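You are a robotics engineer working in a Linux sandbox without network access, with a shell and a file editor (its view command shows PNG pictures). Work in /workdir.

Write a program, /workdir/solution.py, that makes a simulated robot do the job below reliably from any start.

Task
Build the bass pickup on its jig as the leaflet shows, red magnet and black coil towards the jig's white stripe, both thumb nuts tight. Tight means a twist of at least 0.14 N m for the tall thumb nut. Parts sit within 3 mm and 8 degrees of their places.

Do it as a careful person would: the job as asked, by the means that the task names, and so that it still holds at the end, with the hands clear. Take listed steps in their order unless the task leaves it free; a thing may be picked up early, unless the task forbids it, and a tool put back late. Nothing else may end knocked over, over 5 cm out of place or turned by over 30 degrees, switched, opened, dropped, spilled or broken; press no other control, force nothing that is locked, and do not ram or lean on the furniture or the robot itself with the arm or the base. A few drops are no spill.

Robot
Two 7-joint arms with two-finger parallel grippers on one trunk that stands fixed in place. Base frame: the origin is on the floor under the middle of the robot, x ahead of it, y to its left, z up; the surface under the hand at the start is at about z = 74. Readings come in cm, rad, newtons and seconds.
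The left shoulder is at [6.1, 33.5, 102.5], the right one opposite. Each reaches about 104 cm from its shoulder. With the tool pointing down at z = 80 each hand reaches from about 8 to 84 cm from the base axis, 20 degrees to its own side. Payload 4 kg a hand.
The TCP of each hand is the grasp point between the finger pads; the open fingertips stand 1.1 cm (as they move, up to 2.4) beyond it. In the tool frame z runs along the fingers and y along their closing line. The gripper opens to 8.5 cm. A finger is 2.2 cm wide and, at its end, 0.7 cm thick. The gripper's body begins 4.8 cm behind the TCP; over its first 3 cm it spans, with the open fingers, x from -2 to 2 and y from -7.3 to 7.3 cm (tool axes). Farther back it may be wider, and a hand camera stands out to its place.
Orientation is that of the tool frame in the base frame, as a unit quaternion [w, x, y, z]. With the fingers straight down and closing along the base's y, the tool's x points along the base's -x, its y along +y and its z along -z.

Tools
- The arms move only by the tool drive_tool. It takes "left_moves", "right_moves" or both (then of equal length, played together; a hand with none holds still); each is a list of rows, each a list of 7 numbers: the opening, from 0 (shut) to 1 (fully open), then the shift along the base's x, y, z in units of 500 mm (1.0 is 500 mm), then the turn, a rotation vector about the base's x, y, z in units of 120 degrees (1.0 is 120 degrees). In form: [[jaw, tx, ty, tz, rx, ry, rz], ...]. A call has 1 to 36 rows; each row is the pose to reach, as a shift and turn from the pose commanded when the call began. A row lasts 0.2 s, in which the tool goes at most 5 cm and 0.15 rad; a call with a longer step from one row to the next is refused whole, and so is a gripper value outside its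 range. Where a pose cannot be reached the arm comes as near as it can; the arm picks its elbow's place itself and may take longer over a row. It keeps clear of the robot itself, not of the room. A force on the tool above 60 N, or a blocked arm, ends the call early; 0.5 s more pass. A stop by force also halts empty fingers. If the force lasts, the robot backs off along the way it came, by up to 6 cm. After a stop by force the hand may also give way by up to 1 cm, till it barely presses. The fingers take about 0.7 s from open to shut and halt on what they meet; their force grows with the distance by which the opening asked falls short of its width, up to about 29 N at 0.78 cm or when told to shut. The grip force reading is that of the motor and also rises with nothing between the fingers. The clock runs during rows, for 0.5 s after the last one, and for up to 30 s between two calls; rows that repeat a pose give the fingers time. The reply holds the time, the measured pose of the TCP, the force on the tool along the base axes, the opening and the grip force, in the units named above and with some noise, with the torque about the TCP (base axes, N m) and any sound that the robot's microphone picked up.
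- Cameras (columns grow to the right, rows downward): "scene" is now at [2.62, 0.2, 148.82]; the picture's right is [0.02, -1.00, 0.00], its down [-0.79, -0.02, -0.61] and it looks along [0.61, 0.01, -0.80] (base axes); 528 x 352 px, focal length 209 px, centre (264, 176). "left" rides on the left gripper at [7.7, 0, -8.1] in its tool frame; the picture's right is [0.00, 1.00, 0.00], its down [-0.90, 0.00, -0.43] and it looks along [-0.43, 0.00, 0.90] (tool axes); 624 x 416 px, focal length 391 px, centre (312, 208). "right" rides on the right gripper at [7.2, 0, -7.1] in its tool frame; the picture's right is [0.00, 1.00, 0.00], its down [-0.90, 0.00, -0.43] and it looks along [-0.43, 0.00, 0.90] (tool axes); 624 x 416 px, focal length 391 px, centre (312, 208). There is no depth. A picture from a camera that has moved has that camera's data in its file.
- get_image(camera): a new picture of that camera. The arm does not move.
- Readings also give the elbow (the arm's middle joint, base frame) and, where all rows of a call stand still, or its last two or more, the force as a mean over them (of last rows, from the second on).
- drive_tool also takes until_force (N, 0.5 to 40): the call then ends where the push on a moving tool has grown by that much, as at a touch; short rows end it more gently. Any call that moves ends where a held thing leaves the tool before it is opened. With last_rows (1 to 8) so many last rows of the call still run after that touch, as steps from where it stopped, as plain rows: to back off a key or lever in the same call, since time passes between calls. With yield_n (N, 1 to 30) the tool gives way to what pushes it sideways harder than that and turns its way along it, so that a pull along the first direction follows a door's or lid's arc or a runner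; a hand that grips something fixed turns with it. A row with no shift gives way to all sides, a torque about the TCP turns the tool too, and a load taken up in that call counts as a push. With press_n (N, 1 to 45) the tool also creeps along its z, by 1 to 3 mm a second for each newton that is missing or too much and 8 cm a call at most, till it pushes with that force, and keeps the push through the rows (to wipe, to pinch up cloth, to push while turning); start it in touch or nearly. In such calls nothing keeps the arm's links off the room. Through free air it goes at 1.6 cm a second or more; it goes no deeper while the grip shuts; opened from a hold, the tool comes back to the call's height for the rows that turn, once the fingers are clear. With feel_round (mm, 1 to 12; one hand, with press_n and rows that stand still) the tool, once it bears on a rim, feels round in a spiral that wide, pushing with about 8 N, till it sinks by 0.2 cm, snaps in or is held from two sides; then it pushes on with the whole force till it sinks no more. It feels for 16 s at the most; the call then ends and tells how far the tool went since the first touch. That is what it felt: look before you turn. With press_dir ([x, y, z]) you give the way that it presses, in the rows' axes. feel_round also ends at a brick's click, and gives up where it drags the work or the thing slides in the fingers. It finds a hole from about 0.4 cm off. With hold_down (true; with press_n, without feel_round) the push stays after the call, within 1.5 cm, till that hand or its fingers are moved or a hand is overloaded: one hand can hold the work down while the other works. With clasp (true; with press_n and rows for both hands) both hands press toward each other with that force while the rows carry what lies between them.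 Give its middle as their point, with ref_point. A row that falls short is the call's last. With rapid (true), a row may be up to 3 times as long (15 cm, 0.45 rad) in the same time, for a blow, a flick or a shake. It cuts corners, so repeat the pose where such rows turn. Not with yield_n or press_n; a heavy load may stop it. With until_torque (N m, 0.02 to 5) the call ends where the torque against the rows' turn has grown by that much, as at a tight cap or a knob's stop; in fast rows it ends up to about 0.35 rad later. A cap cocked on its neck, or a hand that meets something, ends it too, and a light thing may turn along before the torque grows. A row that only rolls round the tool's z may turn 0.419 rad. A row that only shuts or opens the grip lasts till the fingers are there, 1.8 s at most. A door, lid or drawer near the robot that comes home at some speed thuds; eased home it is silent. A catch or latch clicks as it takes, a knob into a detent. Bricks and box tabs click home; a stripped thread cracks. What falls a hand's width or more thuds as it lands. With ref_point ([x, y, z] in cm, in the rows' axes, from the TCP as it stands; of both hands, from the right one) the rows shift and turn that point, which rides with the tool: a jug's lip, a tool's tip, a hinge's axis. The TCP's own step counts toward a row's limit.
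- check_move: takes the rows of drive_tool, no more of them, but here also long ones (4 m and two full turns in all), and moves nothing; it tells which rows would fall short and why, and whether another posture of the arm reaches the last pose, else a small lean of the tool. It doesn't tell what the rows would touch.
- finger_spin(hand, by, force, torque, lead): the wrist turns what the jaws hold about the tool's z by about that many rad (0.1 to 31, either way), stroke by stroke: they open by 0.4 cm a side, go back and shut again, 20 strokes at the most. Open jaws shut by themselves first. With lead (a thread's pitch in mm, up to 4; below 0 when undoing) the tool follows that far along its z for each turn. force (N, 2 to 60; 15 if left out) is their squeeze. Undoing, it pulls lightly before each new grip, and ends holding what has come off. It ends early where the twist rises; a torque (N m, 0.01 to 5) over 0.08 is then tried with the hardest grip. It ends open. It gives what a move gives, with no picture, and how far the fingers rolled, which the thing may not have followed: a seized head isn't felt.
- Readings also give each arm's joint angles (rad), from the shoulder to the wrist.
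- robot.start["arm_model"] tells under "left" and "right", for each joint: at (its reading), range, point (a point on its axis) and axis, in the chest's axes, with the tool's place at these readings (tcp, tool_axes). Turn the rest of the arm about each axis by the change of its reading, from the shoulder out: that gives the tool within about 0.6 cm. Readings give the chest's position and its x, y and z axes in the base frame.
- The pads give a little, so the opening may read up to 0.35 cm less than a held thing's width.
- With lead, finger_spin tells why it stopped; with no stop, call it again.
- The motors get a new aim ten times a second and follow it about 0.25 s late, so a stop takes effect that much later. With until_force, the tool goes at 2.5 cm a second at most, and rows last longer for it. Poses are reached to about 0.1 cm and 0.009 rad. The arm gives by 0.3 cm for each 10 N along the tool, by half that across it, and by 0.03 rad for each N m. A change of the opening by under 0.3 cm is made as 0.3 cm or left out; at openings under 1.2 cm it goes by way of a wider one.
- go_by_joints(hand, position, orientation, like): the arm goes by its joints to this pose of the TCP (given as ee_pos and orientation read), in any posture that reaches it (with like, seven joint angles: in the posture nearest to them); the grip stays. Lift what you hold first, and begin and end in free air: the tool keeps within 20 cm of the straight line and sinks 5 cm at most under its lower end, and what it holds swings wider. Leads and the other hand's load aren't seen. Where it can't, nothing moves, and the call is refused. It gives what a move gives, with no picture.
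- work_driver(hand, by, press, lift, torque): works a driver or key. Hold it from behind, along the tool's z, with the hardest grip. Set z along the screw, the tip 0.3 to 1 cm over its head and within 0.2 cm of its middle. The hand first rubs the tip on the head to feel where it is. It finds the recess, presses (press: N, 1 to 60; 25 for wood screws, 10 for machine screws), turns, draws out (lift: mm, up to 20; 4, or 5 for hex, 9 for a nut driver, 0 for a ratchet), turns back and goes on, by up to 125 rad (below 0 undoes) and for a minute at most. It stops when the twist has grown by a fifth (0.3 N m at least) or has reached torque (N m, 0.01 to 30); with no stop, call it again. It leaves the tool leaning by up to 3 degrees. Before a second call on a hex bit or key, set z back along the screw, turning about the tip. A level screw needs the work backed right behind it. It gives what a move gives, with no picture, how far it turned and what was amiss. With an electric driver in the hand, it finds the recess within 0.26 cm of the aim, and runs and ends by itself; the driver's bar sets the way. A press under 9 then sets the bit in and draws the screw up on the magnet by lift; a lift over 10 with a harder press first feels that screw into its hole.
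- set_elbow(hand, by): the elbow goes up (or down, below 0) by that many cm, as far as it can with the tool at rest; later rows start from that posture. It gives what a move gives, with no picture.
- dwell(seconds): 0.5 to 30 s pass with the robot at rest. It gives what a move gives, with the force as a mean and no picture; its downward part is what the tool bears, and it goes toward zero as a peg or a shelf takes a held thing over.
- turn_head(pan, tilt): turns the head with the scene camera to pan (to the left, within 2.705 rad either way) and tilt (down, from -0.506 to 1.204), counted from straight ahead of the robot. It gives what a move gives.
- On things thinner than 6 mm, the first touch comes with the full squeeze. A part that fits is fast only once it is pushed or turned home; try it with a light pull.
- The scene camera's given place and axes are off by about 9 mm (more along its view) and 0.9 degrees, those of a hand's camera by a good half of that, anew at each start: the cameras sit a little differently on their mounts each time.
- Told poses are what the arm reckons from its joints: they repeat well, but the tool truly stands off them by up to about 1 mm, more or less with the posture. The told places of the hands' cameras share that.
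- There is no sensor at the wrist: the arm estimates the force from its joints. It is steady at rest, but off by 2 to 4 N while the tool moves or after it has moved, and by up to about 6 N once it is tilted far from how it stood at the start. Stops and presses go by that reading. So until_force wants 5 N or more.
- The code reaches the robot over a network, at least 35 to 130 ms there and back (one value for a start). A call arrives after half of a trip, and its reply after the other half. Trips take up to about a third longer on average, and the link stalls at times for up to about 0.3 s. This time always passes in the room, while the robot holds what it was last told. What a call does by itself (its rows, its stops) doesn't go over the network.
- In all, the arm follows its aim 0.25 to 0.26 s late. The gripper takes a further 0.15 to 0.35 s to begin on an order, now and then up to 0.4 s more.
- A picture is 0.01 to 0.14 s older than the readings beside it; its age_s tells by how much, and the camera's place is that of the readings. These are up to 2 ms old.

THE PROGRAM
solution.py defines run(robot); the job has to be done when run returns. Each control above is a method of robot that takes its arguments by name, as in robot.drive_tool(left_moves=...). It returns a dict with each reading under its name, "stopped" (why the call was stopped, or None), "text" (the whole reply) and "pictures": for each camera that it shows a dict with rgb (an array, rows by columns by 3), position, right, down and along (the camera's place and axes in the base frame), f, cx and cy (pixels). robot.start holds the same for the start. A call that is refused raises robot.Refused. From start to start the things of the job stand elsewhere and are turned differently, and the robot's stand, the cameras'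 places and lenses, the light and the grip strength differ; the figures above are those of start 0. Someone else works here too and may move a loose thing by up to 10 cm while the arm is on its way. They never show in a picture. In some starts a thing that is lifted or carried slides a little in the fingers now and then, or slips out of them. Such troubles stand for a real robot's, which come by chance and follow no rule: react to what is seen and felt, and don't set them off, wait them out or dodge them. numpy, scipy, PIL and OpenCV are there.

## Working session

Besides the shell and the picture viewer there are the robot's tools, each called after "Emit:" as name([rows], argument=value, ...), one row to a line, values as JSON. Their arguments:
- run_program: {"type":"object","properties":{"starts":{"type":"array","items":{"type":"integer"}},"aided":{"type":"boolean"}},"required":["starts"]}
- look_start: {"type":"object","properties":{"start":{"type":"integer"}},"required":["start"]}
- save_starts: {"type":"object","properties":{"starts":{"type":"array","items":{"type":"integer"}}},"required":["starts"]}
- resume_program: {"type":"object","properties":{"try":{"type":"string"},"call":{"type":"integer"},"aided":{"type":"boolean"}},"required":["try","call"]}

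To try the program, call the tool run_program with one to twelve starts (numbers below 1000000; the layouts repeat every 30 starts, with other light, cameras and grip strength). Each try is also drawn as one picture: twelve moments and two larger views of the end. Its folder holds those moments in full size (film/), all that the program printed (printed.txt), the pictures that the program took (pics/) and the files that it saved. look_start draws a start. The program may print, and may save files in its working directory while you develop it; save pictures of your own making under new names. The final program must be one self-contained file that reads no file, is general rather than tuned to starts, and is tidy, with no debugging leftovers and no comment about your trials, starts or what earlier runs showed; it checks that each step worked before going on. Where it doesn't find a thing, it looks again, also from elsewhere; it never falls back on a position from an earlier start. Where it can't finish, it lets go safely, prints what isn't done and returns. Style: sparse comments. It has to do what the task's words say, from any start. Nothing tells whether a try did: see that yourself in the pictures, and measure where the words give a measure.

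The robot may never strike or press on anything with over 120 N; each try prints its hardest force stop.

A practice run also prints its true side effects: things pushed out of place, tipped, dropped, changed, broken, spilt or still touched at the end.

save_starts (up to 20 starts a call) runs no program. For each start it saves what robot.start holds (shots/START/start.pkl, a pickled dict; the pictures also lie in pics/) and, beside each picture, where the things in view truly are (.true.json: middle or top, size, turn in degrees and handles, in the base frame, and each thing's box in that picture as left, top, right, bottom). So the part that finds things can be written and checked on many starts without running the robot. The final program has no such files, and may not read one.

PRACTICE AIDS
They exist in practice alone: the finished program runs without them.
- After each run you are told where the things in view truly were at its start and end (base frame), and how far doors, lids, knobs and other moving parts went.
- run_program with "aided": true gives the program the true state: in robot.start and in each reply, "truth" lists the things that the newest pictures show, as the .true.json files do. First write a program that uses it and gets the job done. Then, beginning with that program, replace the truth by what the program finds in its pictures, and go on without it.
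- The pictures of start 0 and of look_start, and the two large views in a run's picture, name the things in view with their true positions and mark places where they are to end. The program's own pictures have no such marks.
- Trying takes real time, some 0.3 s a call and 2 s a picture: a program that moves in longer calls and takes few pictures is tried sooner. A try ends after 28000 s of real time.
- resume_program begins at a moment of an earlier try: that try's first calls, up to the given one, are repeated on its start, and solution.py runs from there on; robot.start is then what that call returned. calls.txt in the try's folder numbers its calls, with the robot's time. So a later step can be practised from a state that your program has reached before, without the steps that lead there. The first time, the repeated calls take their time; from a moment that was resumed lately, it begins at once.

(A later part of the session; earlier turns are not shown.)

Emit:
run_program(starts=[180,181,186,188,189,196,197,200,201,203,204,208])

```text
start 180: the program ran to its end; ended at 1663 s after 515 calls; force stops 0; side effects: none; picture: runs/032_start180/film.png
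truly, at the start (base frame, cm): brass base plate middle [57.1, -4.6, 75.6], turned -105.0 degrees; red bar magnet middle [75.2, 29.4, 75.0], turned 55.0 degrees; black coil middle [72.4, -10.3, 74.7], turned 93.0 degrees; pole piece middle [47.1, -3.6, 75.2], turned -67.0 degrees; pole piece middle [70.4, -22.7, 76.0], turned 166.0 degrees; pole piece middle [79.2, -37.4, 76.0], turned 158.0 degrees; pole piece middle [71.4, -30.9, 76.0], turned 158.0 degrees; blue bar magnet middle [70.8, 9.8, 75.3], turned -179.0 degrees; cream coil middle [77.1, 0.7, 74.7], turned -141.0 degrees; pole piece middle [66.2, -18.9, 75.2], turned -178.0 degrees; pole piece middle [53.8, 6.6, 75.2], turned -171.0 degrees; pole piece middle [70.1, -38.2, 76.0], turned 79.0 degrees; pole piece middle [79.5, -12.8, 75.2], turned 12.0 degrees; pickup cover middle [60.3, 23.7, 76.4], turned 141.0 degrees; tall thumb nut middle [87.5, -27.4, 74.8], turned 44.0 degrees; tall thumb nut middle [49.5, -39.1, 74.8], turned -100.0 degrees
truly, at the end (base frame, cm): brass base plate middle [66.6, -6.0, 76.8], turned -90.0 degrees; black coil middle [65.5, -6.0, 77.1], turned 90.0 degrees; pole piece middle [65.4, -3.2, 77.6], turned -11.0 degrees; pole piece middle [67.7, -7.0, 77.6], turned -112.0 degrees; pole piece middle [65.4, -8.9, 77.6], turned -104.0 degrees; pole piece middle [65.4, -5.1, 77.6], turned -124.0 degrees; cream coil middle [67.7, -6.0, 77.1], turned -90.0 degrees; pole piece middle [67.7, -5.1, 77.6], turned -97.0 degrees; pole piece middle [67.7, -8.9, 77.6], turned -120.0 degrees; pole piece middle [65.4, -7.0, 77.6], turned 169.0 degrees; pickup cover middle [66.6, -6.1, 77.0], turned 90.0 degrees; tall thumb nut middle [66.6, 0.4, 77.9], turned -71.0 degrees; tall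 thumb nut middle [66.6, -12.4, 77.9], turned -8.0 degrees; new valve middle [65.4, 49.7, 83.6], turned -90.0 degrees; red cage nut middle [65.4, 56.2, 91.0], turned -90.0 degrees; burnt valve middle [66.6, 35.5, 79.1], turned -90.0 degrees
truly, parts that move: valve amplifier tone knob turns from 0 (shut) to 300 (open) degrees: 0 at the start, 0 to 0 on the way, 0 at the end
The pickup is built.

start 181: the program ran to its end; ended at 1563 s after 497 calls; force stops 0; side effects: none; picture: runs/032_start181/film.png
truly, at the start (base frame, cm): brass base plate middle [67.1, 9.8, 76.4], turned 114.0 degrees; red bar magnet middle [63.6, 22.2, 74.5], turned -25.0 degrees; black coil middle [70.1, -38.0, 75.5], turned 84.0 degrees; pole piece middle [48.8, -22.0, 75.2], turned 113.0 degrees; pole piece middle [45.1, -17.5, 75.2], turned -12.0 degrees; pole piece middle [55.8, -51.0, 75.2], turned -52.0 degrees; pole piece middle [75.4, -43.5, 75.2], turned -112.0 degrees; blue bar magnet middle [68.8, -2.7, 74.5], turned -2.0 degrees; cream coil middle [69.1, -18.1, 74.7], turned 90.0 degrees; pole piece middle [38.6, -0.3, 75.2], turned 113.0 degrees; pole piece middle [65.1, -13.4, 75.2], turned 121.0 degrees; pole piece middle [62.5, -31.3, 76.0], turned -87.0 degrees; pole piece middle [73.5, -21.2, 75.2], turned 165.0 degrees; pickup cover middle [42.6, 13.4, 76.2], turned -140.0 degrees; tall thumb nut middle [39.2, -14.0, 74.8], turned -59.0 degrees; tall thumb nut middle [47.2, -5.9, 74.8], turned 73.0 degrees
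truly, at the end (base frame, cm): brass base plate middle [56.5, -10.9, 76.8], turned 90.0 degrees; pole piece middle [57.7, -9.9, 77.6], turned 57.0 degrees; pole piece middle [55.4, -11.8, 77.6], turned -11.0 degrees; pole piece middle [55.4, -8.0, 77.6], turned 146.0 degrees; pole piece middle [57.7, -8.1, 77.6], turned -169.0 degrees; pole piece middle [55.4, -10.0, 77.6], turned -11.0 degrees; pickup cover middle [56.5, -10.9, 77.0], turned -90.0 degrees; tall thumb nut middle [56.6, -4.6, 77.9], turned -33.0 degrees; tall thumb nut middle [56.6, -17.4, 77.9], turned -175.0 degrees; red cage nut middle [55.4, 51.2, 91.0], turned -90.0 degrees; new valve middle [55.4, 44.7, 83.6], turned -90.0 degrees; valve cage middle [55.4, 51.2, 84.7], turned -90.0 degrees; valve amplifier tone knob middle [50.3, 51.5, 77.2], turned to 0.0 degrees (shut 0.0, open 300.0); burnt valve middle [56.6, 30.5, 79.1], turned -90.0 degrees; valve amplifier volume knob middle [50.3, 57.2, 77.2], turned to 0.0 degrees (shut 0.0, open 300.0); valve holding block middle [56.6, 30.5, 75.0], turned -90.0 degrees
truly, parts that move: valve amplifier tone knob turns from 0 (shut) to 300 (open) degrees: 0 at the start, 0 to 0 on the way, 0 at the end; valve amplifier volume knob turns from 0 (shut) to 300 (open) degrees: 0 at the start, 0 to 0 on the way, 0 at the end
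The pickup is built.

start 186: the program ran to its end; ended at 1680 s after 532 calls; force stops 0; side effects: none; picture: runs/032_start186/film.png
truly, at the start (base frame, cm): brass base plate middle [74.9, 10.5, 76.8], turned -81.0 degrees; red bar magnet middle [77.9, 24.6, 75.3], turned 46.0 degrees; black coil middle [76.1, -13.0, 74.7], turned 179.0 degrees; pole piece middle [54.3, -5.7, 75.2], turned 119.0 degrees; pole piece middle [57.1, 3.2, 75.2], turned 173.0 degrees; pole piece middle [52.2, 1.4, 75.2], turned -51.0 degrees; pole piece middle [70.1, -28.1, 76.0], turned 76.0 degrees; blue bar magnet middle [49.1, 11.1, 74.5], turned 103.0 degrees; cream coil middle [56.8, -12.5, 74.7], turned -36.0 degrees; pole piece middle [43.4, -18.2, 75.2], turned 2.0 degrees; pole piece middle [56.4, -29.7, 74.5], turned -90.0 degrees; pole piece middle [77.0, -35.3, 76.0], turned 121.0 degrees; pole piece middle [69.2, -44.6, 75.2], turned -80.0 degrees; pickup cover middle [59.8, 22.1, 76.4], turned 125.0 degrees; tall thumb nut middle [81.1, -31.7, 75.3], turned 2.0 degrees; tall thumb nut middle [69.8, -19.9, 75.6], turned -16.0 degrees
truly, at the end (base frame, cm): brass base plate middle [66.6, -5.9, 76.8], turned -90.0 degrees; black coil middle [65.4, -6.0, 77.1], turned -90.0 degrees; pole piece middle [67.7, -5.1, 77.6], turned 169.0 degrees; pole piece middle [67.7, -6.9, 77.6], turned -8.0 degrees; pole piece middle [67.8, -8.8, 77.6], turned 151.0 degrees; cream coil middle [67.7, -6.0, 77.1], turned 91.0 degrees; pole piece middle [65.4, -3.2, 77.6], turned 77.0 degrees; pole piece middle [65.5, -8.9, 77.6], turned -34.0 degrees; pole piece middle [65.4, -5.1, 77.6], turned -146.0 degrees; pole piece middle [65.4, -7.0, 77.6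], turned 11.0 degrees; pickup cover middle [66.7, -6.1, 77.0], turned 90.0 degrees; red cage nut middle [65.4, 56.2, 91.0], turned -90.0 degrees; burnt valve middle [66.6, 35.5, 79.1], turned -90.0 degrees; valve cage middle [65.4, 56.2, 84.7], turned -90.0 degrees; valve holding block middle [66.6, 35.5, 75.0], turned -90.0 degrees; folded blue t-shirt middle [14.5, -73.4, 77.1], turned -179.0 degrees
the pole piece is not where it was seen; looking again
the thumb nut is not where it was seen; looking again
The pickup is built.

start 188: the program ran to its end; ended at 1491 s after 490 calls; force stops 0; side effects: none; picture: runs/032_start188/film.png
truly, at the start (base frame, cm): brass base plate middle [61.6, 14.3, 77.1], turned -93.0 degrees; red bar magnet middle [69.5, -1.9, 74.5], turned 80.0 degrees; black coil middle [75.5, -19.4, 74.7], turned 169.0 degrees; pole piece middle [73.0, -22.6, 74.5], turned 178.0 degrees; pole piece middle [65.1, -30.6, 76.0], turned -14.0 degrees; pole piece middle [55.1, -19.2, 75.2], turned -91.0 degrees; pole piece middle [43.9, -14.1, 75.2], turned -66.0 degrees; blue bar magnet middle [47.4, -5.0, 74.5], turned 4.0 degrees; cream coil middle [39.2, -26.3, 74.7], turned 43.0 degrees; pole piece middle [71.2, -47.0, 75.2], turned -101.0 degrees; pole piece middle [42.4, -9.9, 75.2], turned 161.0 degrees; pole piece middle [50.4, -17.4, 75.2], turned 88.0 degrees; pole piece middle [66.4, -25.6, 76.0], turned 130.0 degrees; pickup cover middle [47.2, 14.8, 76.4], turned -116.0 degrees; tall thumb nut middle [68.0, -12.2, 74.8], turned 115.0 degrees; tall thumb nut middle [81.2, -39.7, 74.8], turned -22.0 degrees
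truly, at the end (base frame, cm): red bar magnet middle [60.5, -11.0, 75.9], turned 90.0 degrees; black coil middle [60.5, -11.0, 77.1], turned -90.0 degrees; pole piece middle [62.8, -13.9, 77.6], turned 71.0 degrees; pole piece middle [62.7, -8.2, 77.6], turned -23.0 degrees; pole piece middle [60.5, -8.2, 77.6], turned 3.0 degrees; blue bar magnet middle [62.8, -11.0, 75.9], turned 90.0 degrees; cream coil middle [62.7, -11.0, 77.1], turned 90.0 degrees; pole piece middle [62.7, -10.1, 77.6], turned 161.0 degrees; pole piece middle [62.7, -12.0, 77.6], turned -146.0 degrees; pickup cover middle [61.7, -11.1, 77.0], turned -91.0 degrees; tall thumb nut middle [61.6, -4.6, 77.9], turned 27.0 degrees; red cage nut middle [60.4, 51.2, 91.0], turned -90.0 degrees; new valve middle [60.4, 44.7, 83.6], turned -90.0 degrees; valve cage middle [60.4, 51.2, 84.7], turned -90.0 degrees; burnt valve middle [61.6, 30.5, 79.1], turned -90.0 degrees; valve holding block middle [61.6, 30.5, 75.0], turned -90.0 degrees
The pickup is built.

start 189: the program ran to its end; ended at 1293 s after 475 calls; force stops 0; side effects: none; picture: runs/032_start189/film.png
truly, at the start (base frame, cm): brass base plate middle [71.4, 12.0, 76.7], turned -145.0 degrees; red bar magnet middle [49.5, -4.8, 74.5], turned -9.0 degrees; black coil middle [46.6, -14.0, 74.7], turned 16.0 degrees; pole piece middle [68.8, -34.4, 76.0], turned -82.0 degrees; pole piece middle [53.7, 1.0, 75.2], turned -169.0 degrees; pole piece middle [62.2, -17.8, 74.8], turned 28.0 degrees; blue bar magnet middle [45.4, 20.1, 74.5], turned 69.0 degrees; cream coil middle [73.6, -12.5, 74.7], turned 30.0 degrees; pole piece middle [42.0, -27.9, 75.2], turned 41.0 degrees; pole piece middle [65.3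, -24.7, 76.0], turned 146.0 degrees; pole piece middle [73.9, -42.4, 75.2], turned -177.0 degrees; pole piece middle [58.4, -39.1, 75.2], turned 179.0 degrees; pickup cover middle [47.8, 10.7, 76.2], turned -168.0 degrees; tall thumb nut middle [69.2, -23.9, 75.6], turned -71.0 degrees; tall thumb nut middle [48.4, -44.7, 74.8], turned -45.0 degrees; pole piece board middle [63.6, -27.5, 74.8], turned -90.0 degrees
truly, at the end (base frame, cm): brass base plate middle [61.6, -6.0, 76.8], turned -90.0 degrees; red bar magnet middle [60.4, -6.0, 75.9], turned 90.0 degrees; pole piece middle [62.7, -3.2, 77.6], turned -117.0 degrees; pole piece middle [60.4, -9.0, 77.6], turned 123.0 degrees; pickup cover middle [61.6, -6.1, 77.0], turned -90.0 degrees; tall thumb nut middle [61.6, 0.4, 77.9], turned -17.0 degrees; tall thumb nut middle [61.6, -12.4, 77.9], turned 12.0 degrees; new valve middle [60.4, 49.7, 83.6], turned -90.0 degrees; red cage nut middle [60.4, 56.2, 91.0], turned -90.0 degrees; burnt valve middle [61.6, 35.5, 79.1], turned -90.0 degrees; valve cage middle [60.4, 56.2, 84.7], turned -90.0 degrees; valve amplifier tone knob middle [55.3, 56.5, 77.2], turned to 0.0 degrees (shut 0.0, open 300.0); valve holding block middle [61.6, 35.5, 75.0], turned -90.0 degrees; valve amplifier volume knob middle [55.3, 62.2, 77.2], turned to 0.0 degrees (shut 0.0, open 300.0); pole piece board middle [63.6, -27.5, 74.8], turned -90.0 degrees
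truly, parts that move: valve amplifier tone knob turns from 0 (shut) to 300 (open) degrees: 0 at the start, 0 to 0 on the way, 0 at the end; valve amplifier volume knob turns from 0 (shut) to 300 (open) degrees: 0 at the start, 0 to 0 on the way, 0 at the end
The pickup is built.

start 196: the program ran to its end; ended at 1793 s after 550 calls; force stops 0; side effects: none; picture: runs/032_start196/film.png
truly, at the start (base frame, cm): brass base plate middle [70.8, 15.7, 76.2], turned 111.0 degrees; red bar magnet middle [58.1, 29.6, 74.5], turned 174.0 degrees; black coil middle [64.7, -18.0, 75.4], turned 120.0 degrees; pole piece middle [54.7, -17.7, 74.5], turned 25.0 degrees; pole piece middle [66.1, -41.9, 75.2], turned -166.0 degrees; pole piece middle [74.6, -25.8, 75.2], turned -154.0 degrees; pole piece middle [69.7, -25.6, 76.0], turned 30.0 degrees; blue bar magnet middle [71.6, -4.8, 74.5], turned -26.0 degrees; cream coil middle [34.6, -33.6, 74.7], turned 96.0 degrees; pole piece middle [61.9, -31.2, 76.0], turned -146.0 degrees; pole piece middle [46.8, -4.0, 75.2], turned -120.0 degrees; pole piece middle [72.6, -18.1, 75.2], turned 116.0 degrees; pole piece middle [63.1, -6.0, 75.2], turned -64.0 degrees; pickup cover middle [44.0, 16.9, 76.3], turned 124.0 degrees; tall thumb nut middle [42.0, -19.0, 74.8], turned 170.0 degrees; tall thumb nut middle [53.5, -43.2, 74.8], turned -71.0 degrees
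truly, at the end (base frame, cm): brass base plate middle [56.6, -5.9, 76.8], turned 90.0 degrees; red bar magnet middle [55.4, -6.0, 75.9], turned -90.0 degrees; pickup cover middle [56.6, -6.1, 77.0], turned 90.0 degrees; tall thumb nut middle [56.6, 0.4, 77.9], turned -7.0 degrees; tall thumb nut middle [56.6, -12.4, 77.9], turned 19.0 degrees; new valve middle [55.4, 49.7, 83.6], turned -90.0 degrees; burnt valve middle [56.6, 35.5, 79.1], turned -90.0 degrees; valve cage middle [55.4, 56.2, 84.7], turned -90.0 degrees; valve holding block middle [56.6, 35.5, 75.0], turned -90.0 degrees; pole piece board middle [58.6, -27.5, 74.8], turned -90.0 degrees; valve amplifier middle [59.8, 56.0, 82.7], turned -90.0 degrees; cover board middle [57.4, 18.4, 74.7], turned -88.0 degrees
truly, parts that move: valve amplifier tone knob turns from 0 (shut) to 300 (open) degrees: 0 at the start, 0 to 0 on the way, 0 at the end; valve amplifier volume knob turns from 0 (shut) to 300 (open) degrees: 0 at the start, 0 to 0 on the way, 0 at the end
The pickup is built.

start 197: the program ran to its end; ended at 1628 s after 499 calls; force stops 0; side effects: none; picture: runs/032_start197/film.png
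truly, at the start (base frame, cm): brass base plate middle [60.4, 16.4, 76.8], turned 16.0 degrees; red bar magnet middle [75.0, -0.8, 74.5], turned -125.0 degrees; black coil middle [40.6, -34.5, 74.7], turned 36.0 degrees; pole piece middle [70.3, 1.0, 75.2], turned -4.0 degrees; pole piece middle [66.1, 5.8, 75.2], turned 32.0 degrees; pole piece middle [47.7, -15.5, 75.2], turned 159.0 degrees; pole piece middle [54.6, 2.1, 75.2], turned 131.0 degrees; blue bar magnet middle [50.5, -7.7, 74.5], turned -117.0 degrees; cream coil middle [72.1, -12.4, 74.7], turned 61.0 degrees; pole piece middle [66.5, -17.7, 75.2], turned 65.0 degrees; pole piece middle [51.9, -13.5, 75.2], turned -7.0 degrees; pole piece middle [59.3, -42.5, 75.2], turned -99.0 degrees; pole piece middle [54.6, -2.0, 75.2], turned -28.0 degrees; pickup cover middle [74.4, 24.9, 76.3], turned 87.0 degrees; tall thumb nut middle [70.0, -35.8, 75.6], turned 141.0 degrees; tall thumb nut middle [41.9, -8.3, 74.8], turned 114.0 degrees
truly, at the end (base frame, cm): brass base plate middle [61.6, -5.9, 76.8], turned 90.0 degrees; pickup cover middle [61.6, -6.1, 77.0], turned 90.0 degrees; tall thumb nut middle [61.6, -12.4, 77.9], turned 7.0 degrees; tall thumb nut middle [61.6, 0.4, 77.9], turned 31.0 degrees; new valve middle [60.4, 49.7, 83.6], turned -90.0 degrees; red cage nut middle [60.4, 56.2, 91.0], turned -90.0 degrees; burnt valve middle [61.6, 35.5, 79.1], turned -90.0 degrees; valve cage middle [60.4, 56.2, 84.7], turned -90.0 degrees; valve amplifier tone knob middle [55.3, 56.5, 77.2], turned to 0.0 degrees (shut 0.0, open 300.0); valve holding block middle [61.6, 35.5, 75.0], turned -90.0 degrees; valve amplifier volume knob middle [55.3, 62.2, 77.2], turned to 0.0 degrees (shut 0.0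, open 300.0); pole piece board middle [64.8, -28.6, 74.8], turned -90.0 degrees
truly, parts that move: valve amplifier tone knob turns from 0 (shut) to 300 (open) degrees: 0 at the start, 0 to 0 on the way, 0 at the end; valve amplifier volume knob turns from 0 (shut) to 300 (open) degrees: 0 at the start, 0 to 0 on the way, 0 at the end
The pickup is built.

start 200: the program ran to its end; ended at 1314 s after 466 calls; force stops 0; side effects: none; picture: runs/032_start200/film.png
truly, at the start (base frame, cm): brass base plate middle [58.7, 8.1, 77.0], turned 95.0 degrees; red bar magnet middle [64.1, 33.9, 74.5], turned -120.0 degrees; black coil middle [58.1, -44.4, 74.7], turned -134.0 degrees; pole piece middle [59.9, -31.1, 76.0], turned 130.0 degrees; pole piece middle [43.3, -39.7, 75.2], turned -135.0 degrees; pole piece middle [63.6, -10.7, 75.2], turned 106.0 degrees; blue bar magnet middle [41.2, 0.0, 74.5], turned -106.0 degrees; cream coil middle [71.9, -21.2, 75.1], turned -80.0 degrees; pole piece middle [73.6, -33.4, 75.2], turned -175.0 degrees; pole piece middle [65.7, -2.5, 75.2], turned 111.0 degrees; pole piece middle [56.5, -27.6, 76.0], turned -41.0 degrees; pole piece middle [43.1, -36.4, 75.2], turned -35.0 degrees; pickup cover middle [43.2, 18.9, 76.2], turned -63.0 degrees; tall thumb nut middle [40.7, -31.1, 74.8], turned 123.0 degrees; tall thumb nut middle [71.0, -3.0, 74.8], turned -14.0 degrees; cover board middle [57.3, 16.7, 74.7], turned -86.0 degrees
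truly, at the end (base frame, cm): brass base plate middle [56.6, -5.9, 76.8], turned 90.0 degrees; red bar magnet middle [55.5, -6.0, 75.9], turned -90.0 degrees; pole piece middle [55.4, -3.2, 77.6], turned 101.0 degrees; blue bar magnet middle [57.7, -6.0, 75.9], turned -91.0 degrees; pole piece middle [57.7, -3.2, 77.6], turned 175.0 degrees; pickup cover middle [56.6, -6.1, 77.0], turned -90.0 degrees; tall thumb nut middle [56.6, 0.4, 77.9], turned -33.0 degrees; tall thumb nut middle [56.6, -12.4, 77.9], turned 55.0 degrees; new valve middle [55.4, 49.7, 83.6], turned -90.0 degrees; burnt valve middle [56.6, 35.5, 79.1], turned -90.0 degrees; valve cage middle [55.4, 56.2, 84.7], turned -90.0 degrees; valve holding block middle [56.6, 35.5, 75.0], turned -90.0 degrees; pole piece board middle [58.8, -26.9, 74.8], turned -93.0 degrees; valve amplifier middle [59.8, 56.0, 82.7], turned -90.0 degrees; cover board middle [57.3, 16.7, 74.7], turned -86.0 degrees
truly, parts that move: valve amplifier tone knob turns from 0 (shut) to 300 (open) degrees: 0 at the start, 0 to 0 on the way, 0 at the end
The pickup is built.

start 201: the program ran to its end; ended at 1493 s after 518 calls; force stops 0; side effects: none; picture: runs/032_start201/film.png
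truly, at the start (base frame, cm): brass base plate middle [40.6, 13.4, 75.6], turned 81.0 degrees; red bar magnet middle [71.3, 2.7, 75.1], turned 131.0 degrees; black coil middle [44.5, -9.5, 74.7], turned 55.0 degrees; pole piece middle [51.9, -20.5, 75.2], turned -99.0 degrees; pole piece middle [49.1, -2.3, 75.2], turned 52.0 degrees; blue bar magnet middle [78.6, 18.8, 74.5], turned -145.0 degrees; cream coil middle [64.3, -21.7, 75.2], turned -62.0 degrees; pole piece middle [64.1, -2.0, 75.2], turned 172.0 degrees; pole piece middle [74.0, -30.0, 75.2], turned 174.0 degrees; pole piece middle [61.4, -42.2, 74.5], turned -179.0 degrees; pickup cover middle [55.7, 17.7, 76.4], turned 25.0 degrees; tall thumb nut middle [66.1, -44.5, 74.8], turned 86.0 degrees; tall thumb nut middle [76.1, -37.0, 74.8], turned 9.0 degrees; cover board middle [58.1, 11.5, 74.7], turned -90.0 degrees; pole piece board middle [58.6, -32.5, 74.8], turned -90.0 degrees; burnt valve middle [56.6, 30.5, 79.1], turned -90.0 degrees
truly, at the end (base frame, cm): brass base plate middle [56.7, -10.9, 76.8], turned 90.0 degrees; red bar magnet middle [55.6, -11.0, 75.9], turned 90.0 degrees; black coil middle [55.5, -11.0, 77.1], turned 89.0 degrees; pole piece middle [57.8, -12.0, 77.6], turned -54.0 degrees; pole piece middle [57.8, -10.1, 77.6], turned 101.0 degrees; blue bar magnet middle [57.9, -11.0, 75.9], turned 90.0 degrees; cream coil middle [57.8, -11.0, 77.1], turned 89.0 degrees; pole piece middle [57.8, -13.9, 77.6], turned 167.0 degrees; pickup cover middle [56.6, -11.1, 77.0], turned 90.0 degrees; tall thumb nut middle [56.6, -17.4, 77.9], turned 9.0 degrees; tall thumb nut middle [56.6, -4.6, 77.9], turned 64.0 degrees; red cage nut middle [55.4, 51.2, 91.0], turned -90.0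 degrees; new valve middle [55.4, 44.7, 83.6], turned -90.0 degrees; valve cage middle [55.4, 51.2, 84.7], turned -90.0 degrees; burnt valve middle [56.6, 30.5, 79.1], turned -90.0 degrees; valve holding block middle [56.6, 30.5, 75.0], turned -90.0 degrees
truly, parts that move: valve amplifier tone knob turns from 0 (shut) to 300 (open) degrees: 0 at the start, 0 to 0 on the way, 0 at the end
the pole piece slipped out of the fingers; looking again
the thumb nut slipped out of the fingers; looking again
The pickup is built.

start 203: the program ran to its end; ended at 2061 s after 609 calls; force stops 0; side effects: none; picture: runs/032_start203/film.png
truly, at the start (base frame, cm): brass base plate middle [61.9, -7.8, 76.8], turned 172.0 degrees; red bar magnet middle [75.9, 6.7, 74.5], turned -124.0 degrees; black coil middle [44.9, -48.4, 74.7], turned 149.0 degrees; pole piece middle [52.7, -13.3, 75.2], turned 85.0 degrees; pole piece middle [73.6, -7.4, 75.2], turned -46.0 degrees; pole piece middle [50.2, -19.7, 75.2], turned -57.0 degrees; pole piece middle [74.3, -33.5, 76.0], turned -150.0 degrees; blue bar magnet middle [63.8, 19.8, 75.3], turned -75.0 degrees; cream coil middle [65.2, -40.5, 75.5], turned -100.0 degrees; pole piece middle [70.0, -41.7, 75.2], turned -103.0 degrees; pole piece middle [65.5, 0.3, 74.5], turned -5.0 degrees; pole piece middle [72.0, -17.2, 75.2], turned -57.0 degrees; pole piece middle [71.6, -44.5, 75.2], turned 171.0 degrees; pickup cover middle [48.6, 3.5, 76.4], turned 6.0 degrees; tall thumb nut middle [39.6, -9.1, 74.8], turned 124.0 degrees; tall thumb nut middle [47.0, -13.5, 74.8], turned 121.0 degrees
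truly, at the end (base frame, cm): brass base plate middle [61.6, -10.9, 76.8], turned 90.0 degrees; pickup cover middle [61.7, -11.1, 77.0], turned 90.0 degrees; tall thumb nut middle [61.6, -4.6, 77.9], turned 160.0 degrees; tall thumb nut middle [61.6, -17.4, 77.9], turned 8.0 degrees; red cage nut middle [60.4, 51.2, 91.0], turned -90.0 degrees; new valve middle [60.4, 44.7, 83.6], turned -90.0 degrees; valve cage middle [60.4, 51.2, 84.7], turned -90.0 degrees; valve amplifier tone knob middle [55.3, 51.5, 77.2], turned to 0.0 degrees (shut 0.0, open 300.0); burnt valve middle [61.6, 30.5, 79.1], turned -90.0 degrees; valve amplifier volume knob middle [55.3, 57.2, 77.2], turned to 0.0 degrees (shut 0.0, open 300.0); valve holding block middle [61.6, 30.5, 75.0], turned -90.0 degrees; pole piece board middle [63.6, -32.5, 74.8], turned -90.0 degrees; valve amplifier middle [64.9, 51.0, 82.7], turned -90.0 degrees
truly, parts that move: valve amplifier tone knob turns from 0 (shut) to 300 (open) degrees: 0 at the start, 0 to 0 on the way, 0 at the end; valve amplifier volume knob turns from 0 (shut) to 300 (open) degrees: 0 at the start, 0 to 0 on the way, 0 at the end
the red magnet does not go into its place; looking again
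the fingers missed the red magnet; looking again
the blue magnet is not home; looking again
The pickup is built.

start 204: the program ran to its end; ended at 1626 s after 541 calls; force stops 0; side effects: none; picture: runs/032_start204/film.png
truly, at the start (base frame, cm): brass base plate middle [73.7, 15.6, 77.0], turned 63.0 degrees; red bar magnet middle [80.8, -4.7, 74.5], turned 123.0 degrees; black coil middle [83.0, -28.4, 75.2], turned -93.0 degrees; pole piece middle [70.0, -18.6, 76.0], turned 169.0 degrees; pole piece middle [45.7, -35.5, 75.2], turned 110.0 degrees; pole piece middle [69.6, -36.0, 74.5], turned 6.0 degrees; blue bar magnet middle [81.4, 13.6, 75.0], turned -134.0 degrees; cream coil middle [68.3, -26.4, 75.5], turned 112.0 degrees; pole piece middle [59.3, -12.3, 75.2], turned 91.0 degrees; pole piece middle [58.1, -8.8, 75.2], turned 170.0 degrees; pole piece middle [50.2, -27.5, 75.2], turned -115.0 degrees; pole piece middle [79.8, -13.1, 75.2], turned 128.0 degrees; pickup cover middle [54.9, 11.2, 76.3], turned 21.0 degrees; tall thumb nut middle [59.6, -42.3, 74.8], turned 133.0 degrees; tall thumb nut middle [49.2, 1.3, 74.8], turned 157.0 degrees; pole piece board middle [69.6, -25.9, 74.8], turned -81.0 degrees
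truly, at the end (base frame, cm): brass base plate middle [66.6, -5.9, 76.8], turned 90.0 degrees; red bar magnet middle [65.5, -6.0, 75.9], turned 90.0 degrees; pole piece middle [67.8, -8.9, 77.6], turned -106.0 degrees; pole piece middle [67.8, -3.2, 77.6], turned -47.0 degrees; pole piece middle [67.8, -7.0, 77.6], turned 159.0 degrees; pole piece middle [67.8, -5.1, 77.6], turned -124.0 degrees; pickup cover middle [66.6, -6.1, 77.0], turned 90.0 degrees; tall thumb nut middle [66.6, -12.4, 77.9], turned -7.0 degrees; tall thumb nut middle [66.6, 0.4, 77.9], turned 54.0 degrees; new valve middle [65.4, 49.7, 83.6], turned -90.0 degrees; red cage nut middle [65.4, 56.2, 91.0], turned -90.0 degrees; burnt valve middle [66.6, 35.5, 79.1], turned -90.0 degrees; valve amplifier tone knob middle [60.3, 56.5, 77.2], turned to 0.0 degrees (shut 0.0, open 300.0); valve cage middle [65.4, 56.2, 84.7], turned -90.0 degrees; valve holding block middle [66.6, 35.5, 75.0], turned -90.0 degrees; folded blue t-shirt middle [14.4, -73.4, 77.1], turned -179.0 degrees
truly, parts that move: valve amplifier tone knob turns from 0 (shut) to 300 (open) degrees: 0 at the start, 0 to 0 on the way, 0 at the end
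the pole piece met something as it was put down; looking again
The pickup is built.

start 208: the program ran to its end; ended at 1619 s after 519 calls; force stops 0; side effects: none; picture: runs/032_start208/film.png
truly, at the start (base frame, cm): brass base plate middle [73.0, 19.2, 75.6], turned -92.0 degrees; red bar magnet middle [54.4, 17.7, 75.0], turned -60.0 degrees; black coil middle [36.6, -18.3, 74.7], turned 164.0 degrees; pole piece middle [46.9, -26.5, 75.2], turned -169.0 degrees; pole piece middle [68.3, -33.1, 76.0], turned -89.0 degrees; pole piece middle [37.8, -53.9, 75.2], turned -99.0 degrees; pole piece middle [68.5, -26.9, 75.2], turned 37.0 degrees; blue bar magnet middle [64.2, -17.8, 74.5], turned -108.0 degrees; cream coil middle [49.7, -11.3, 74.7], turned 94.0 degrees; pole piece middle [60.1, -47.3, 76.0], turned 109.0 degrees; pole piece middle [68.2, -8.3, 75.2], turned 126.0 degrees; pole piece middle [68.9, -11.3, 75.2], turned -162.0 degrees; pole piece middle [47.0, -42.0, 74.5], turned 98.0 degrees; pickup cover middle [48.3, -0.1, 76.4], turned -19.0 degrees; tall thumb nut middle [60.7, -55.4, 74.8], turned -70.0 degrees; tall thumb nut middle [54.8, -30.8, 75.2], turned 132.0 degrees
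truly, at the end (base frame, cm): brass base plate middle [56.6, -15.9, 76.8], turned -90.0 degrees; red bar magnet middle [55.4, -16.0, 75.9], turned -90.0 degrees; black coil middle [55.5, -16.0, 77.1], turned -90.0 degrees; blue bar magnet middle [57.8, -16.0, 75.9], turned -90.0 degrees; cream coil middle [57.8, -16.0, 77.1], turned 90.0 degrees; pickup cover middle [56.7, -16.1, 77.0], turned 90.0 degrees; tall thumb nut middle [56.6, -9.6, 77.9], turned -116.0 degrees; tall thumb nut middle [56.6, -22.4, 77.9], turned -16.0 degrees; red cage nut middle [55.4, 46.2, 91.0], turned -90.0 degrees; new valve middle [55.4, 39.7, 83.6], turned -90.0 degrees; valve cage middle [55.4, 46.2, 84.7], turned -90.0 degrees; valve amplifier tone knob middle [50.3, 46.5, 77.2], turned to 0.0 degrees (shut 0.0, open 300.0); valve amplifier volume knob middle [50.3, 52.2, 77.2], turned to 0.0 degrees (shut 0.0, open 300.0); burnt valve middle [56.6, 25.5, 79.1], turned -90.0 degrees; pole piece board middle [59.8, -39.6, 74.8], turned -86.0 degrees; valve holding block middle [56.6, 25.5, 75.0], turned -90.0 degrees
truly, parts that move: valve amplifier tone knob turns from 0 (shut) to 300 (open) degrees: 0 at the start, 0 to 0 on the way, 0 at the end; valve amplifier volume knob turns from 0 (shut) to 300 (open) degrees: 0 at the start, 0 to 0 on the way, 0 at the end
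the fingers met something over the thumb nut; looking again
The pickup is built.
```

View /workdir/runs/032_start186/film.png

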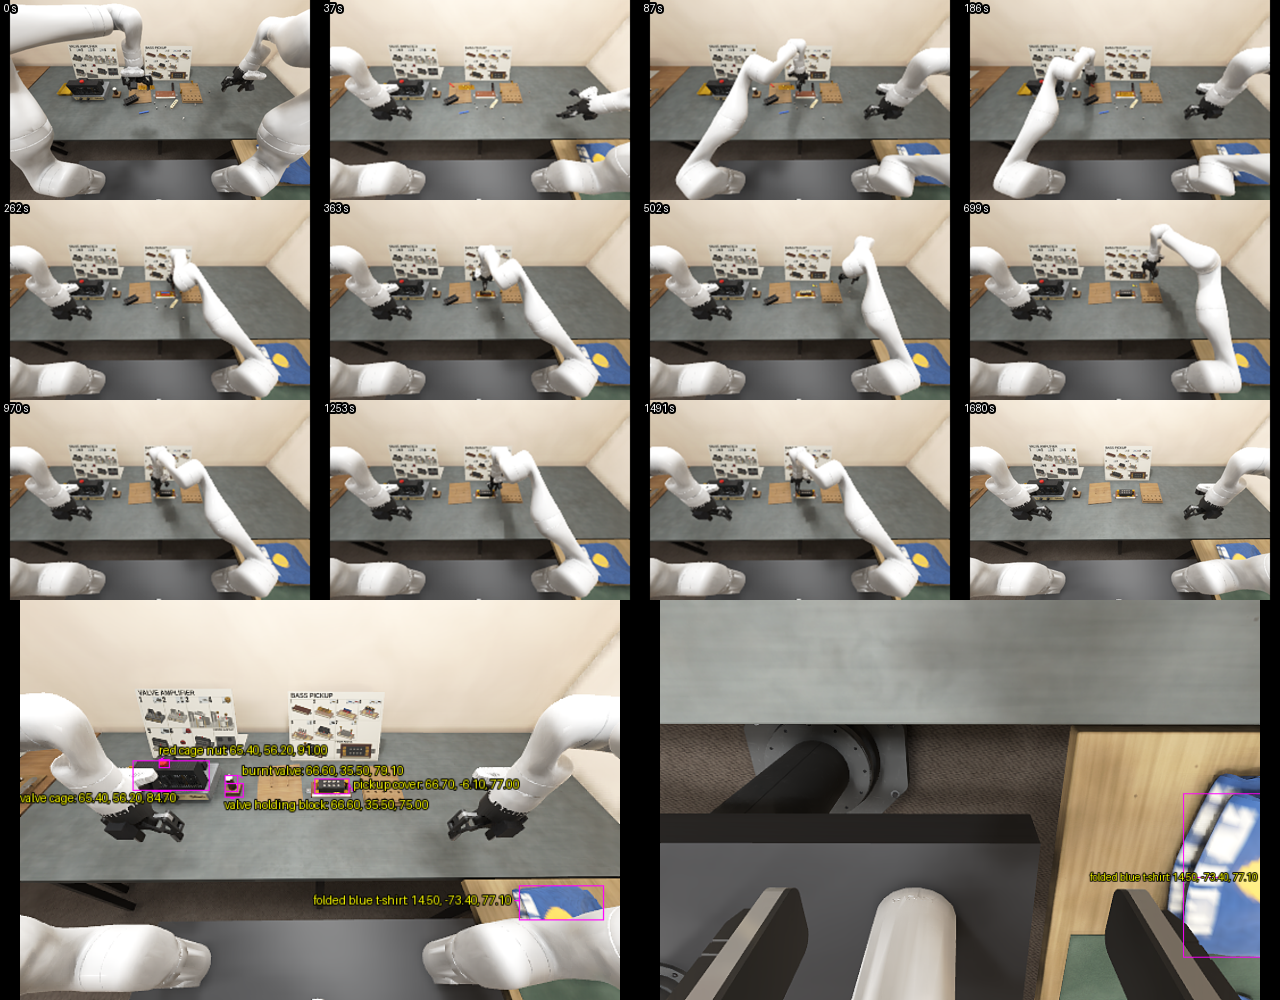

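```bash
cd /workdir; ls runs/032_start186; ls runs/032_start186/film; ls runs/032_start186/pics | tail -12; tail -30 runs/032_start186/calls.txt; cat runs/032_start186/printed.txt
```

```text
calls.txt
film
film.png
pics
printed.txt
solution.py
00_0s.png
01_37s.png
02_87s.png
03_186s.png
04_262s.png
05_363s.png
06_502s.png
07_699s.png
08_970s.png
09_1253s.png
10_1491s.png
11_1680s.png
551_right.json
551_right.png
553_right.json
553_right.png
571_right.json
571_right.png
573_right.json
573_right.png
587_right.json
587_right.png
589_right.json
589_right.png
503 1492.6 s drive_tool
504 1493.8 s drive_tool
505 1526.3 s finger_spin
506 1527.5 s drive_tool
507 1528.7 s drive_tool
508 1568.4 s finger_spin
509 1569.5 s drive_tool
510 1570.7 s drive_tool
511 1593.6 s finger_spin
512 1596.2 s drive_tool
513 1598.0 s drive_tool
514 1598.0 s get_image
515 1599.5 s drive_tool
516 1599.5 s get_image
517 1601.4 s drive_tool
518 1604.2 s drive_tool
519 1605.3 s drive_tool
520 1627.6 s finger_spin
521 1628.8 s drive_tool
522 1629.9 s drive_tool
523 1652.8 s finger_spin
524 1654.0 s drive_tool
525 1655.2 s drive_tool
526 1669.0 s finger_spin
527 1671.5 s drive_tool
528 1673.7 s drive_tool
529 1673.8 s get_image
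530 1675.2 s drive_tool
531 1675.3 s get_image
532 1680.0 s drive_tool
the pole piece is not where it was seen; looking again
the thumb nut is not where it was seen; looking again
The pickup is built.
```

```bash
cd /workdir; cat > /tmp/last.py <<'EOF'
import sys, glob, os, json
import cv2, numpy as np
run=sys.argv[1]
tiles=[]
for d in sorted(glob.glob(f'runs/{run}_start*'), key=lambda s:int(s.split('start')[1])):
    pics=sorted([p for p in glob.glob(d+'/pics/*.png') if 'scene' not in p], key=lambda p:int(os.path.basename(p).split('_')[0]))
    im=cv2.imread(pics[-1])
    im=cv2.resize(im,(468,312),interpolation=cv2.INTER_AREA)
    cv2.putText(im,d.split('start')[1],(5,20),0,0.7,(0,255,255),2)
    tiles.append(im)
while len(tiles)%3: tiles.append(np.zeros_like(tiles[0]))
cv2.imwrite(f'/tmp/last_{run}.png',np.vstack([np.hstack(tiles[i:i+3]) for i in range(0,len(tiles),3)]))
EOF
python3 /tmp/last.py 032
```

```text
(no output)
```

View /tmp/last_032.png

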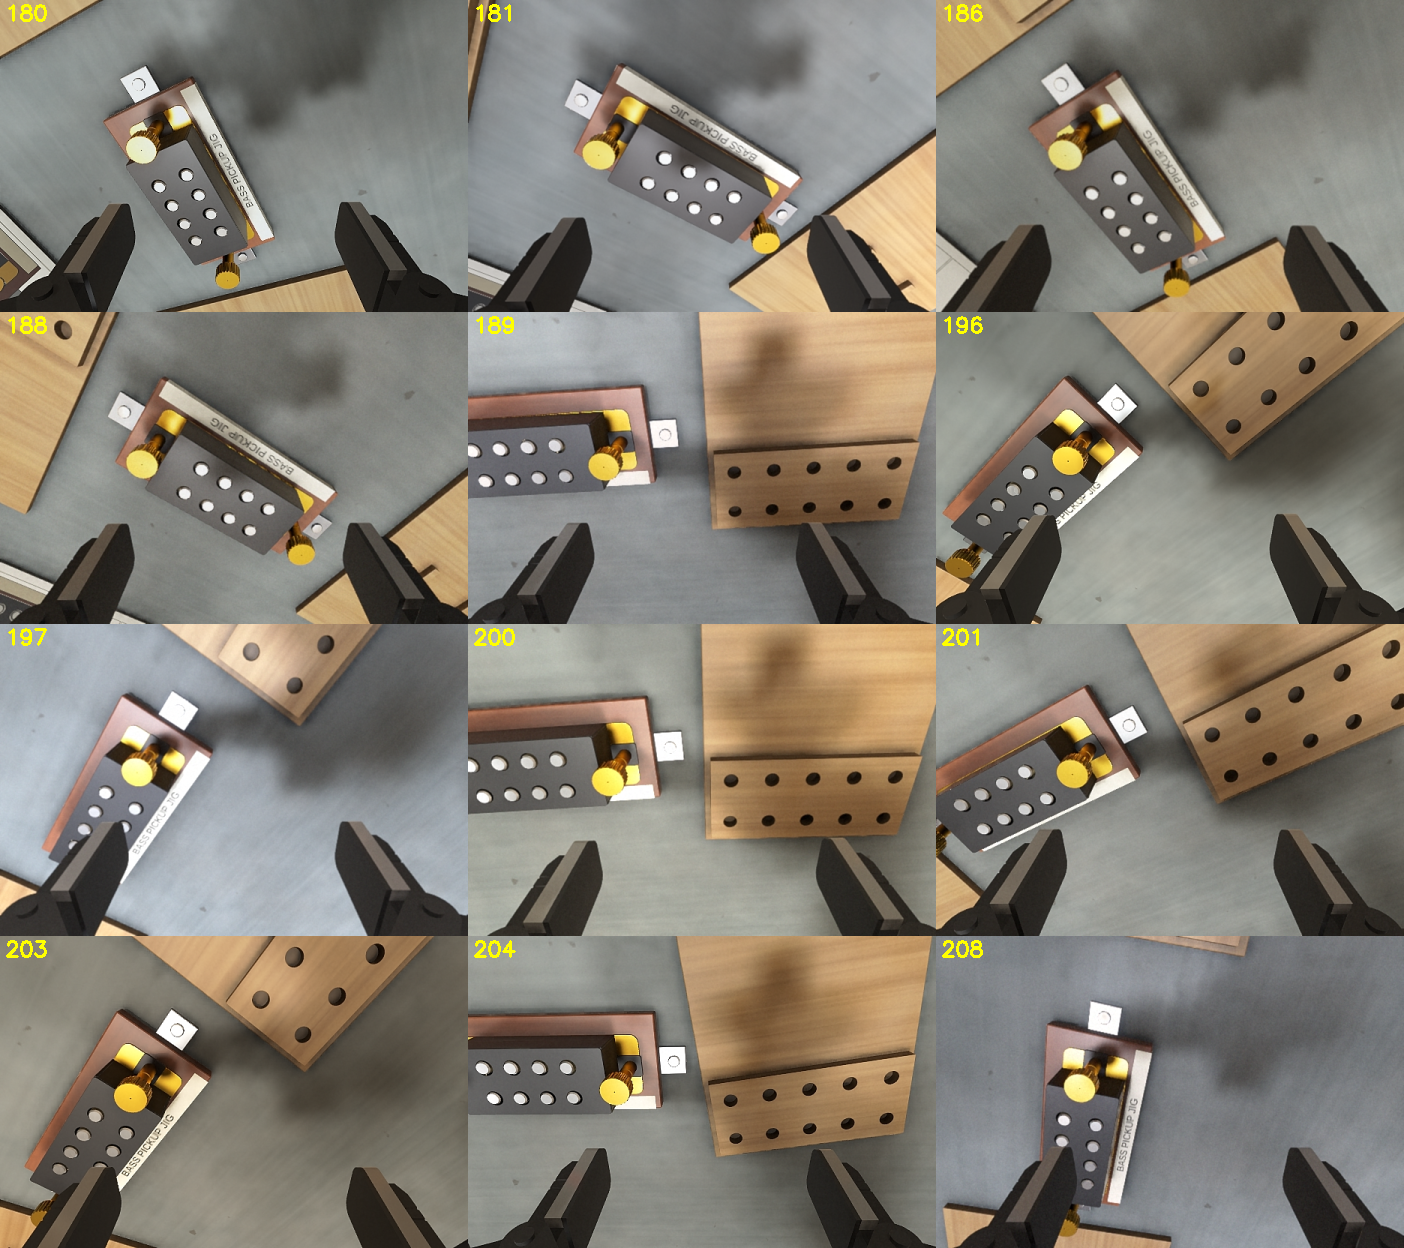

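```bash
cd /workdir; ls runs/032_start203/pics | grep png | tr '\n' ' '; echo; sed -n 1,200p runs/032_start203/calls.txt | awk '{printf "%s:%s:%s  ", $1,$2,$4}'; cat runs/032_start203/pics/$(ls runs/032_start203/pics | grep json | sed -n 40p)
```

```text
000_left.png 000_right.png 000_scene.png 007_left.png 009_left.png 012_left.png 014_left.png 016_left.png 019_left.png 021_left.png 023_left.png 027_right.png 034_right.png 036_right.png 039_right.png 041_right.png 043_right.png 046_right.png 048_right.png 052_left.png 055_left.png 059_left.png 063_right.png 066_right.png 070_right.png 073_right.png 075_right.png 081_right.png 083_right.png 089_right.png 091_right.png 094_right.png 096_right.png 106_right.png 109_right.png 115_right.png 117_right.png 123_right.png 125_right.png 137_right.png 139_right.png 141_right.png 144_right.png 146_right.png 148_right.png 150_right.png 153_right.png 159_right.png 161_right.png 164_right.png 167_left.png 169_left.png 179_left.png 181_left.png 187_left.png 189_left.png 191_left.png 193_left.png 203_left.png 205_left.png 210_left.png 212_left.png 221_right.png 223_right.png 226_right.png 228_right.png 230_right.png 233_right.png 235_right.png 244_right.png 246_right.png 252_right.png 254_right.png 256_right.png 258_right.png 263_right.png 265_right.png 268_right.png 273_right.png 275_right.png 277_right.png 279_right.png 286_right.png 288_right.png 293_right.png 295_right.png 297_right.png 300_right.png 305_right.png 307_right.png 310_right.png 315_right.png 317_right.png 319_right.png 322_right.png 327_right.png 329_right.png 334_right.png 336_right.png 338_right.png 340_right.png 346_right.png 348_right.png 353_right.png 355_right.png 357_right.png 359_right.png 365_right.png 367_right.png 372_right.png 374_right.png 376_right.png 378_right.png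 383_right.png 386_right.png 391_right.png 393_right.png 395_right.png 397_right.png 402_right.png 404_right.png 410_right.png 412_right.png 414_right.png 416_right.png 421_right.png 423_right.png 428_right.png 430_right.png 434_left.png 436_left.png 441_left.png 448_right.png 450_right.png 456_right.png 458_right.png 460_right.png 465_right.png 467_right.png 469_right.png 471_right.png 476_right.png 478_right.png 485_right.png 487_right.png 490_left.png 492_left.png 497_left.png 508_right.png 510_right.png 515_right.png 517_right.png 522_right.png 524_right.png 527_right.png 529_right.png 534_right.png 540_right.png 542_right.png 547_right.png 549_right.png 555_right.png 557_right.png 594_right.png 596_right.png 624_right.png 626_right.png 643_right.png 645_right.png 665_right.png 667_right.png 
1:5.2:drive_tool  2:6.6:drive_tool  3:12.2:drive_tool  4:14.6:drive_tool  5:14.7:get_image  6:16.7:drive_tool  7:16.8:get_image  8:18.5:drive_tool  9:18.6:get_image  10:20.4:drive_tool  11:20.4:get_image  12:22.8:drive_tool  13:23.0:get_image  14:24.7:drive_tool  15:24.8:get_image  16:26.6:drive_tool  17:26.6:get_image  18:28.4:drive_tool  19:28.4:get_image  20:31.7:drive_tool  21:34.4:drive_tool  22:34.4:get_image  23:37.5:drive_tool  24:39.5:drive_tool  25:46.6:go_by_joints  26:49.0:drive_tool  27:49.1:get_image  28:50.9:drive_tool  29:50.9:get_image  30:52.7:drive_tool  31:52.8:get_image  32:55.2:drive_tool  33:55.2:get_image  34:57.0:drive_tool  35:57.0:get_image  36:58.8:drive_tool  37:58.9:get_image  38:61.1:drive_tool  39:61.1:get_image  40:71.7:drive_tool  41:76.1:drive_tool  42:76.2:get_image  43:79.8:drive_tool  44:79.8:get_image  45:85.4:drive_tool  46:87.0:drive_tool  47:87.0:get_image  48:94.0:drive_tool  49:97.6:drive_tool  50:97.6:get_image  51:101.6:drive_tool  52:101.7:get_image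  53:106.9:drive_tool  54:108.3:drive_tool  55:108.3:get_image  56:140.3:drive_tool  57:140.3:get_image  58:142.0:drive_tool  59:142.0:get_image  60:146.2:drive_tool  61:147.3:drive_tool  62:149.1:drive_tool  63:152.6:drive_tool  64:152.6:get_image  65:155.3:drive_tool  66:155.4:get_image  67:161.5:drive_tool  68:164.0:drive_tool  69:166.0:drive_tool  70:168.2:drive_tool  71:168.2:get_image  72:169.6:drive_tool  73:169.7:get_image  74:173.9:drive_tool  75:174.0:get_image  76:175.6:drive_tool  77:175.7:get_image  78:179.1:drive_tool  79:180.4:drive_tool  80:181.2:drive_tool  81:181.9:drive_tool  82:182.7:drive_tool  83:183.5:drive_tool  84:185.2:drive_tool  85:190.5:drive_tool  86:190.6:get_image  87:193.2:drive_tool  88:193.2:get_image  89:195.3:drive_tool  90:212.1:drive_tool  91:213.7:drive_tool  92:215.7:drive_tool  93:215.7:get_image  94:218.0:drive_tool  95:218.0:get_image  96:219.9:drive_tool  97:227.5:drive_tool  98:229.0:drive_tool  99:231.0:drive_tool  100:231.1:get_image  101:233.3:drive_tool  102:233.4:get_image  103:235.5:drive_tool  104:242.0:drive_tool  105:243.6:drive_tool  106:249.3:drive_tool  107:251.3:drive_tool  108:253.4:drive_tool  109:255.4:drive_tool  110:257.4:drive_tool  111:260.2:drive_tool  112:260.3:get_image  113:265.0:drive_tool  114:265.2:get_image  115:268.7:drive_tool  116:268.7:get_image  117:274.6:drive_tool  118:274.7:get_image  119:279.3:drive_tool  120:279.4:get_image  121:282.8:drive_tool  122:282.8:get_image  123:288.6:drive_tool  124:288.6:get_image  125:290.2:drive_tool  126:290.2:get_image  127:293.7:drive_tool  128:295.1:drive_tool  129:296.4:drive_tool  130:298.4:drive_tool  131:300.2:drive_tool  132:300.2:get_image  133:304.9:drive_tool  134:304.9:get_image  135:308.3:drive_tool  136:308.4:get_image  137:314.3:drive_tool  138:318.7:drive_tool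  139:318.8:get_image  140:320.9:drive_tool  141:320.9:get_image  142:324.4:drive_tool  143:325.6:drive_tool  144:326.4:drive_tool  145:327.1:drive_tool  146:327.9:drive_tool  147:328.6:drive_tool  148:330.4:drive_tool  149:335.9:drive_tool  150:336.0:get_image  151:338.4:drive_tool  152:338.5:get_image  153:341.0:drive_tool  154:342.5:drive_tool  155:344.5:drive_tool  156:346.7:drive_tool  157:346.7:get_image  158:348.1:drive_tool  159:348.2:get_image  160:352.0:drive_tool  161:352.1:get_image  162:353.7:drive_tool  163:353.7:get_image  164:357.1:drive_tool  165:358.4:drive_tool  166:359.2:drive_tool  167:359.9:drive_tool  168:360.7:drive_tool  169:361.4:drive_tool  170:363.2:drive_tool  171:369.6:drive_tool  172:369.6:get_image  173:371.9:drive_tool  174:372.1:get_image  175:374.2:drive_tool  176:375.8:drive_tool  177:377.7:drive_tool  178:379.7:drive_tool  179:379.8:get_image  180:381.3:drive_tool  181:381.3:get_image  182:386.1:drive_tool  183:390.5:drive_tool  184:396.8:drive_tool  185:404.0:drive_tool  186:405.8:drive_tool  187:408.0:drive_tool  188:408.0:get_image  189:409.4:drive_tool  190:409.5:get_image  191:411.8:drive_tool  192:413.4:drive_tool  193:413.5:get_image  194:418.2:drive_tool  195:418.2:get_image  196:421.7:drive_tool  197:421.7:get_image  198:455.1:drive_tool  199:455.1:get_image  200:456.8:drive_tool  {"position": [60.93, 1.03, 99.38], "right": [0.9991, -0.0411, -0.0075], "down": [-0.0337, -0.8996, 0.4356], "along": [-0.0247, -0.435, -0.9001], "f": 390.9, "cx": 312.0, "cy": 208.0, "age_s": 0.027}
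```

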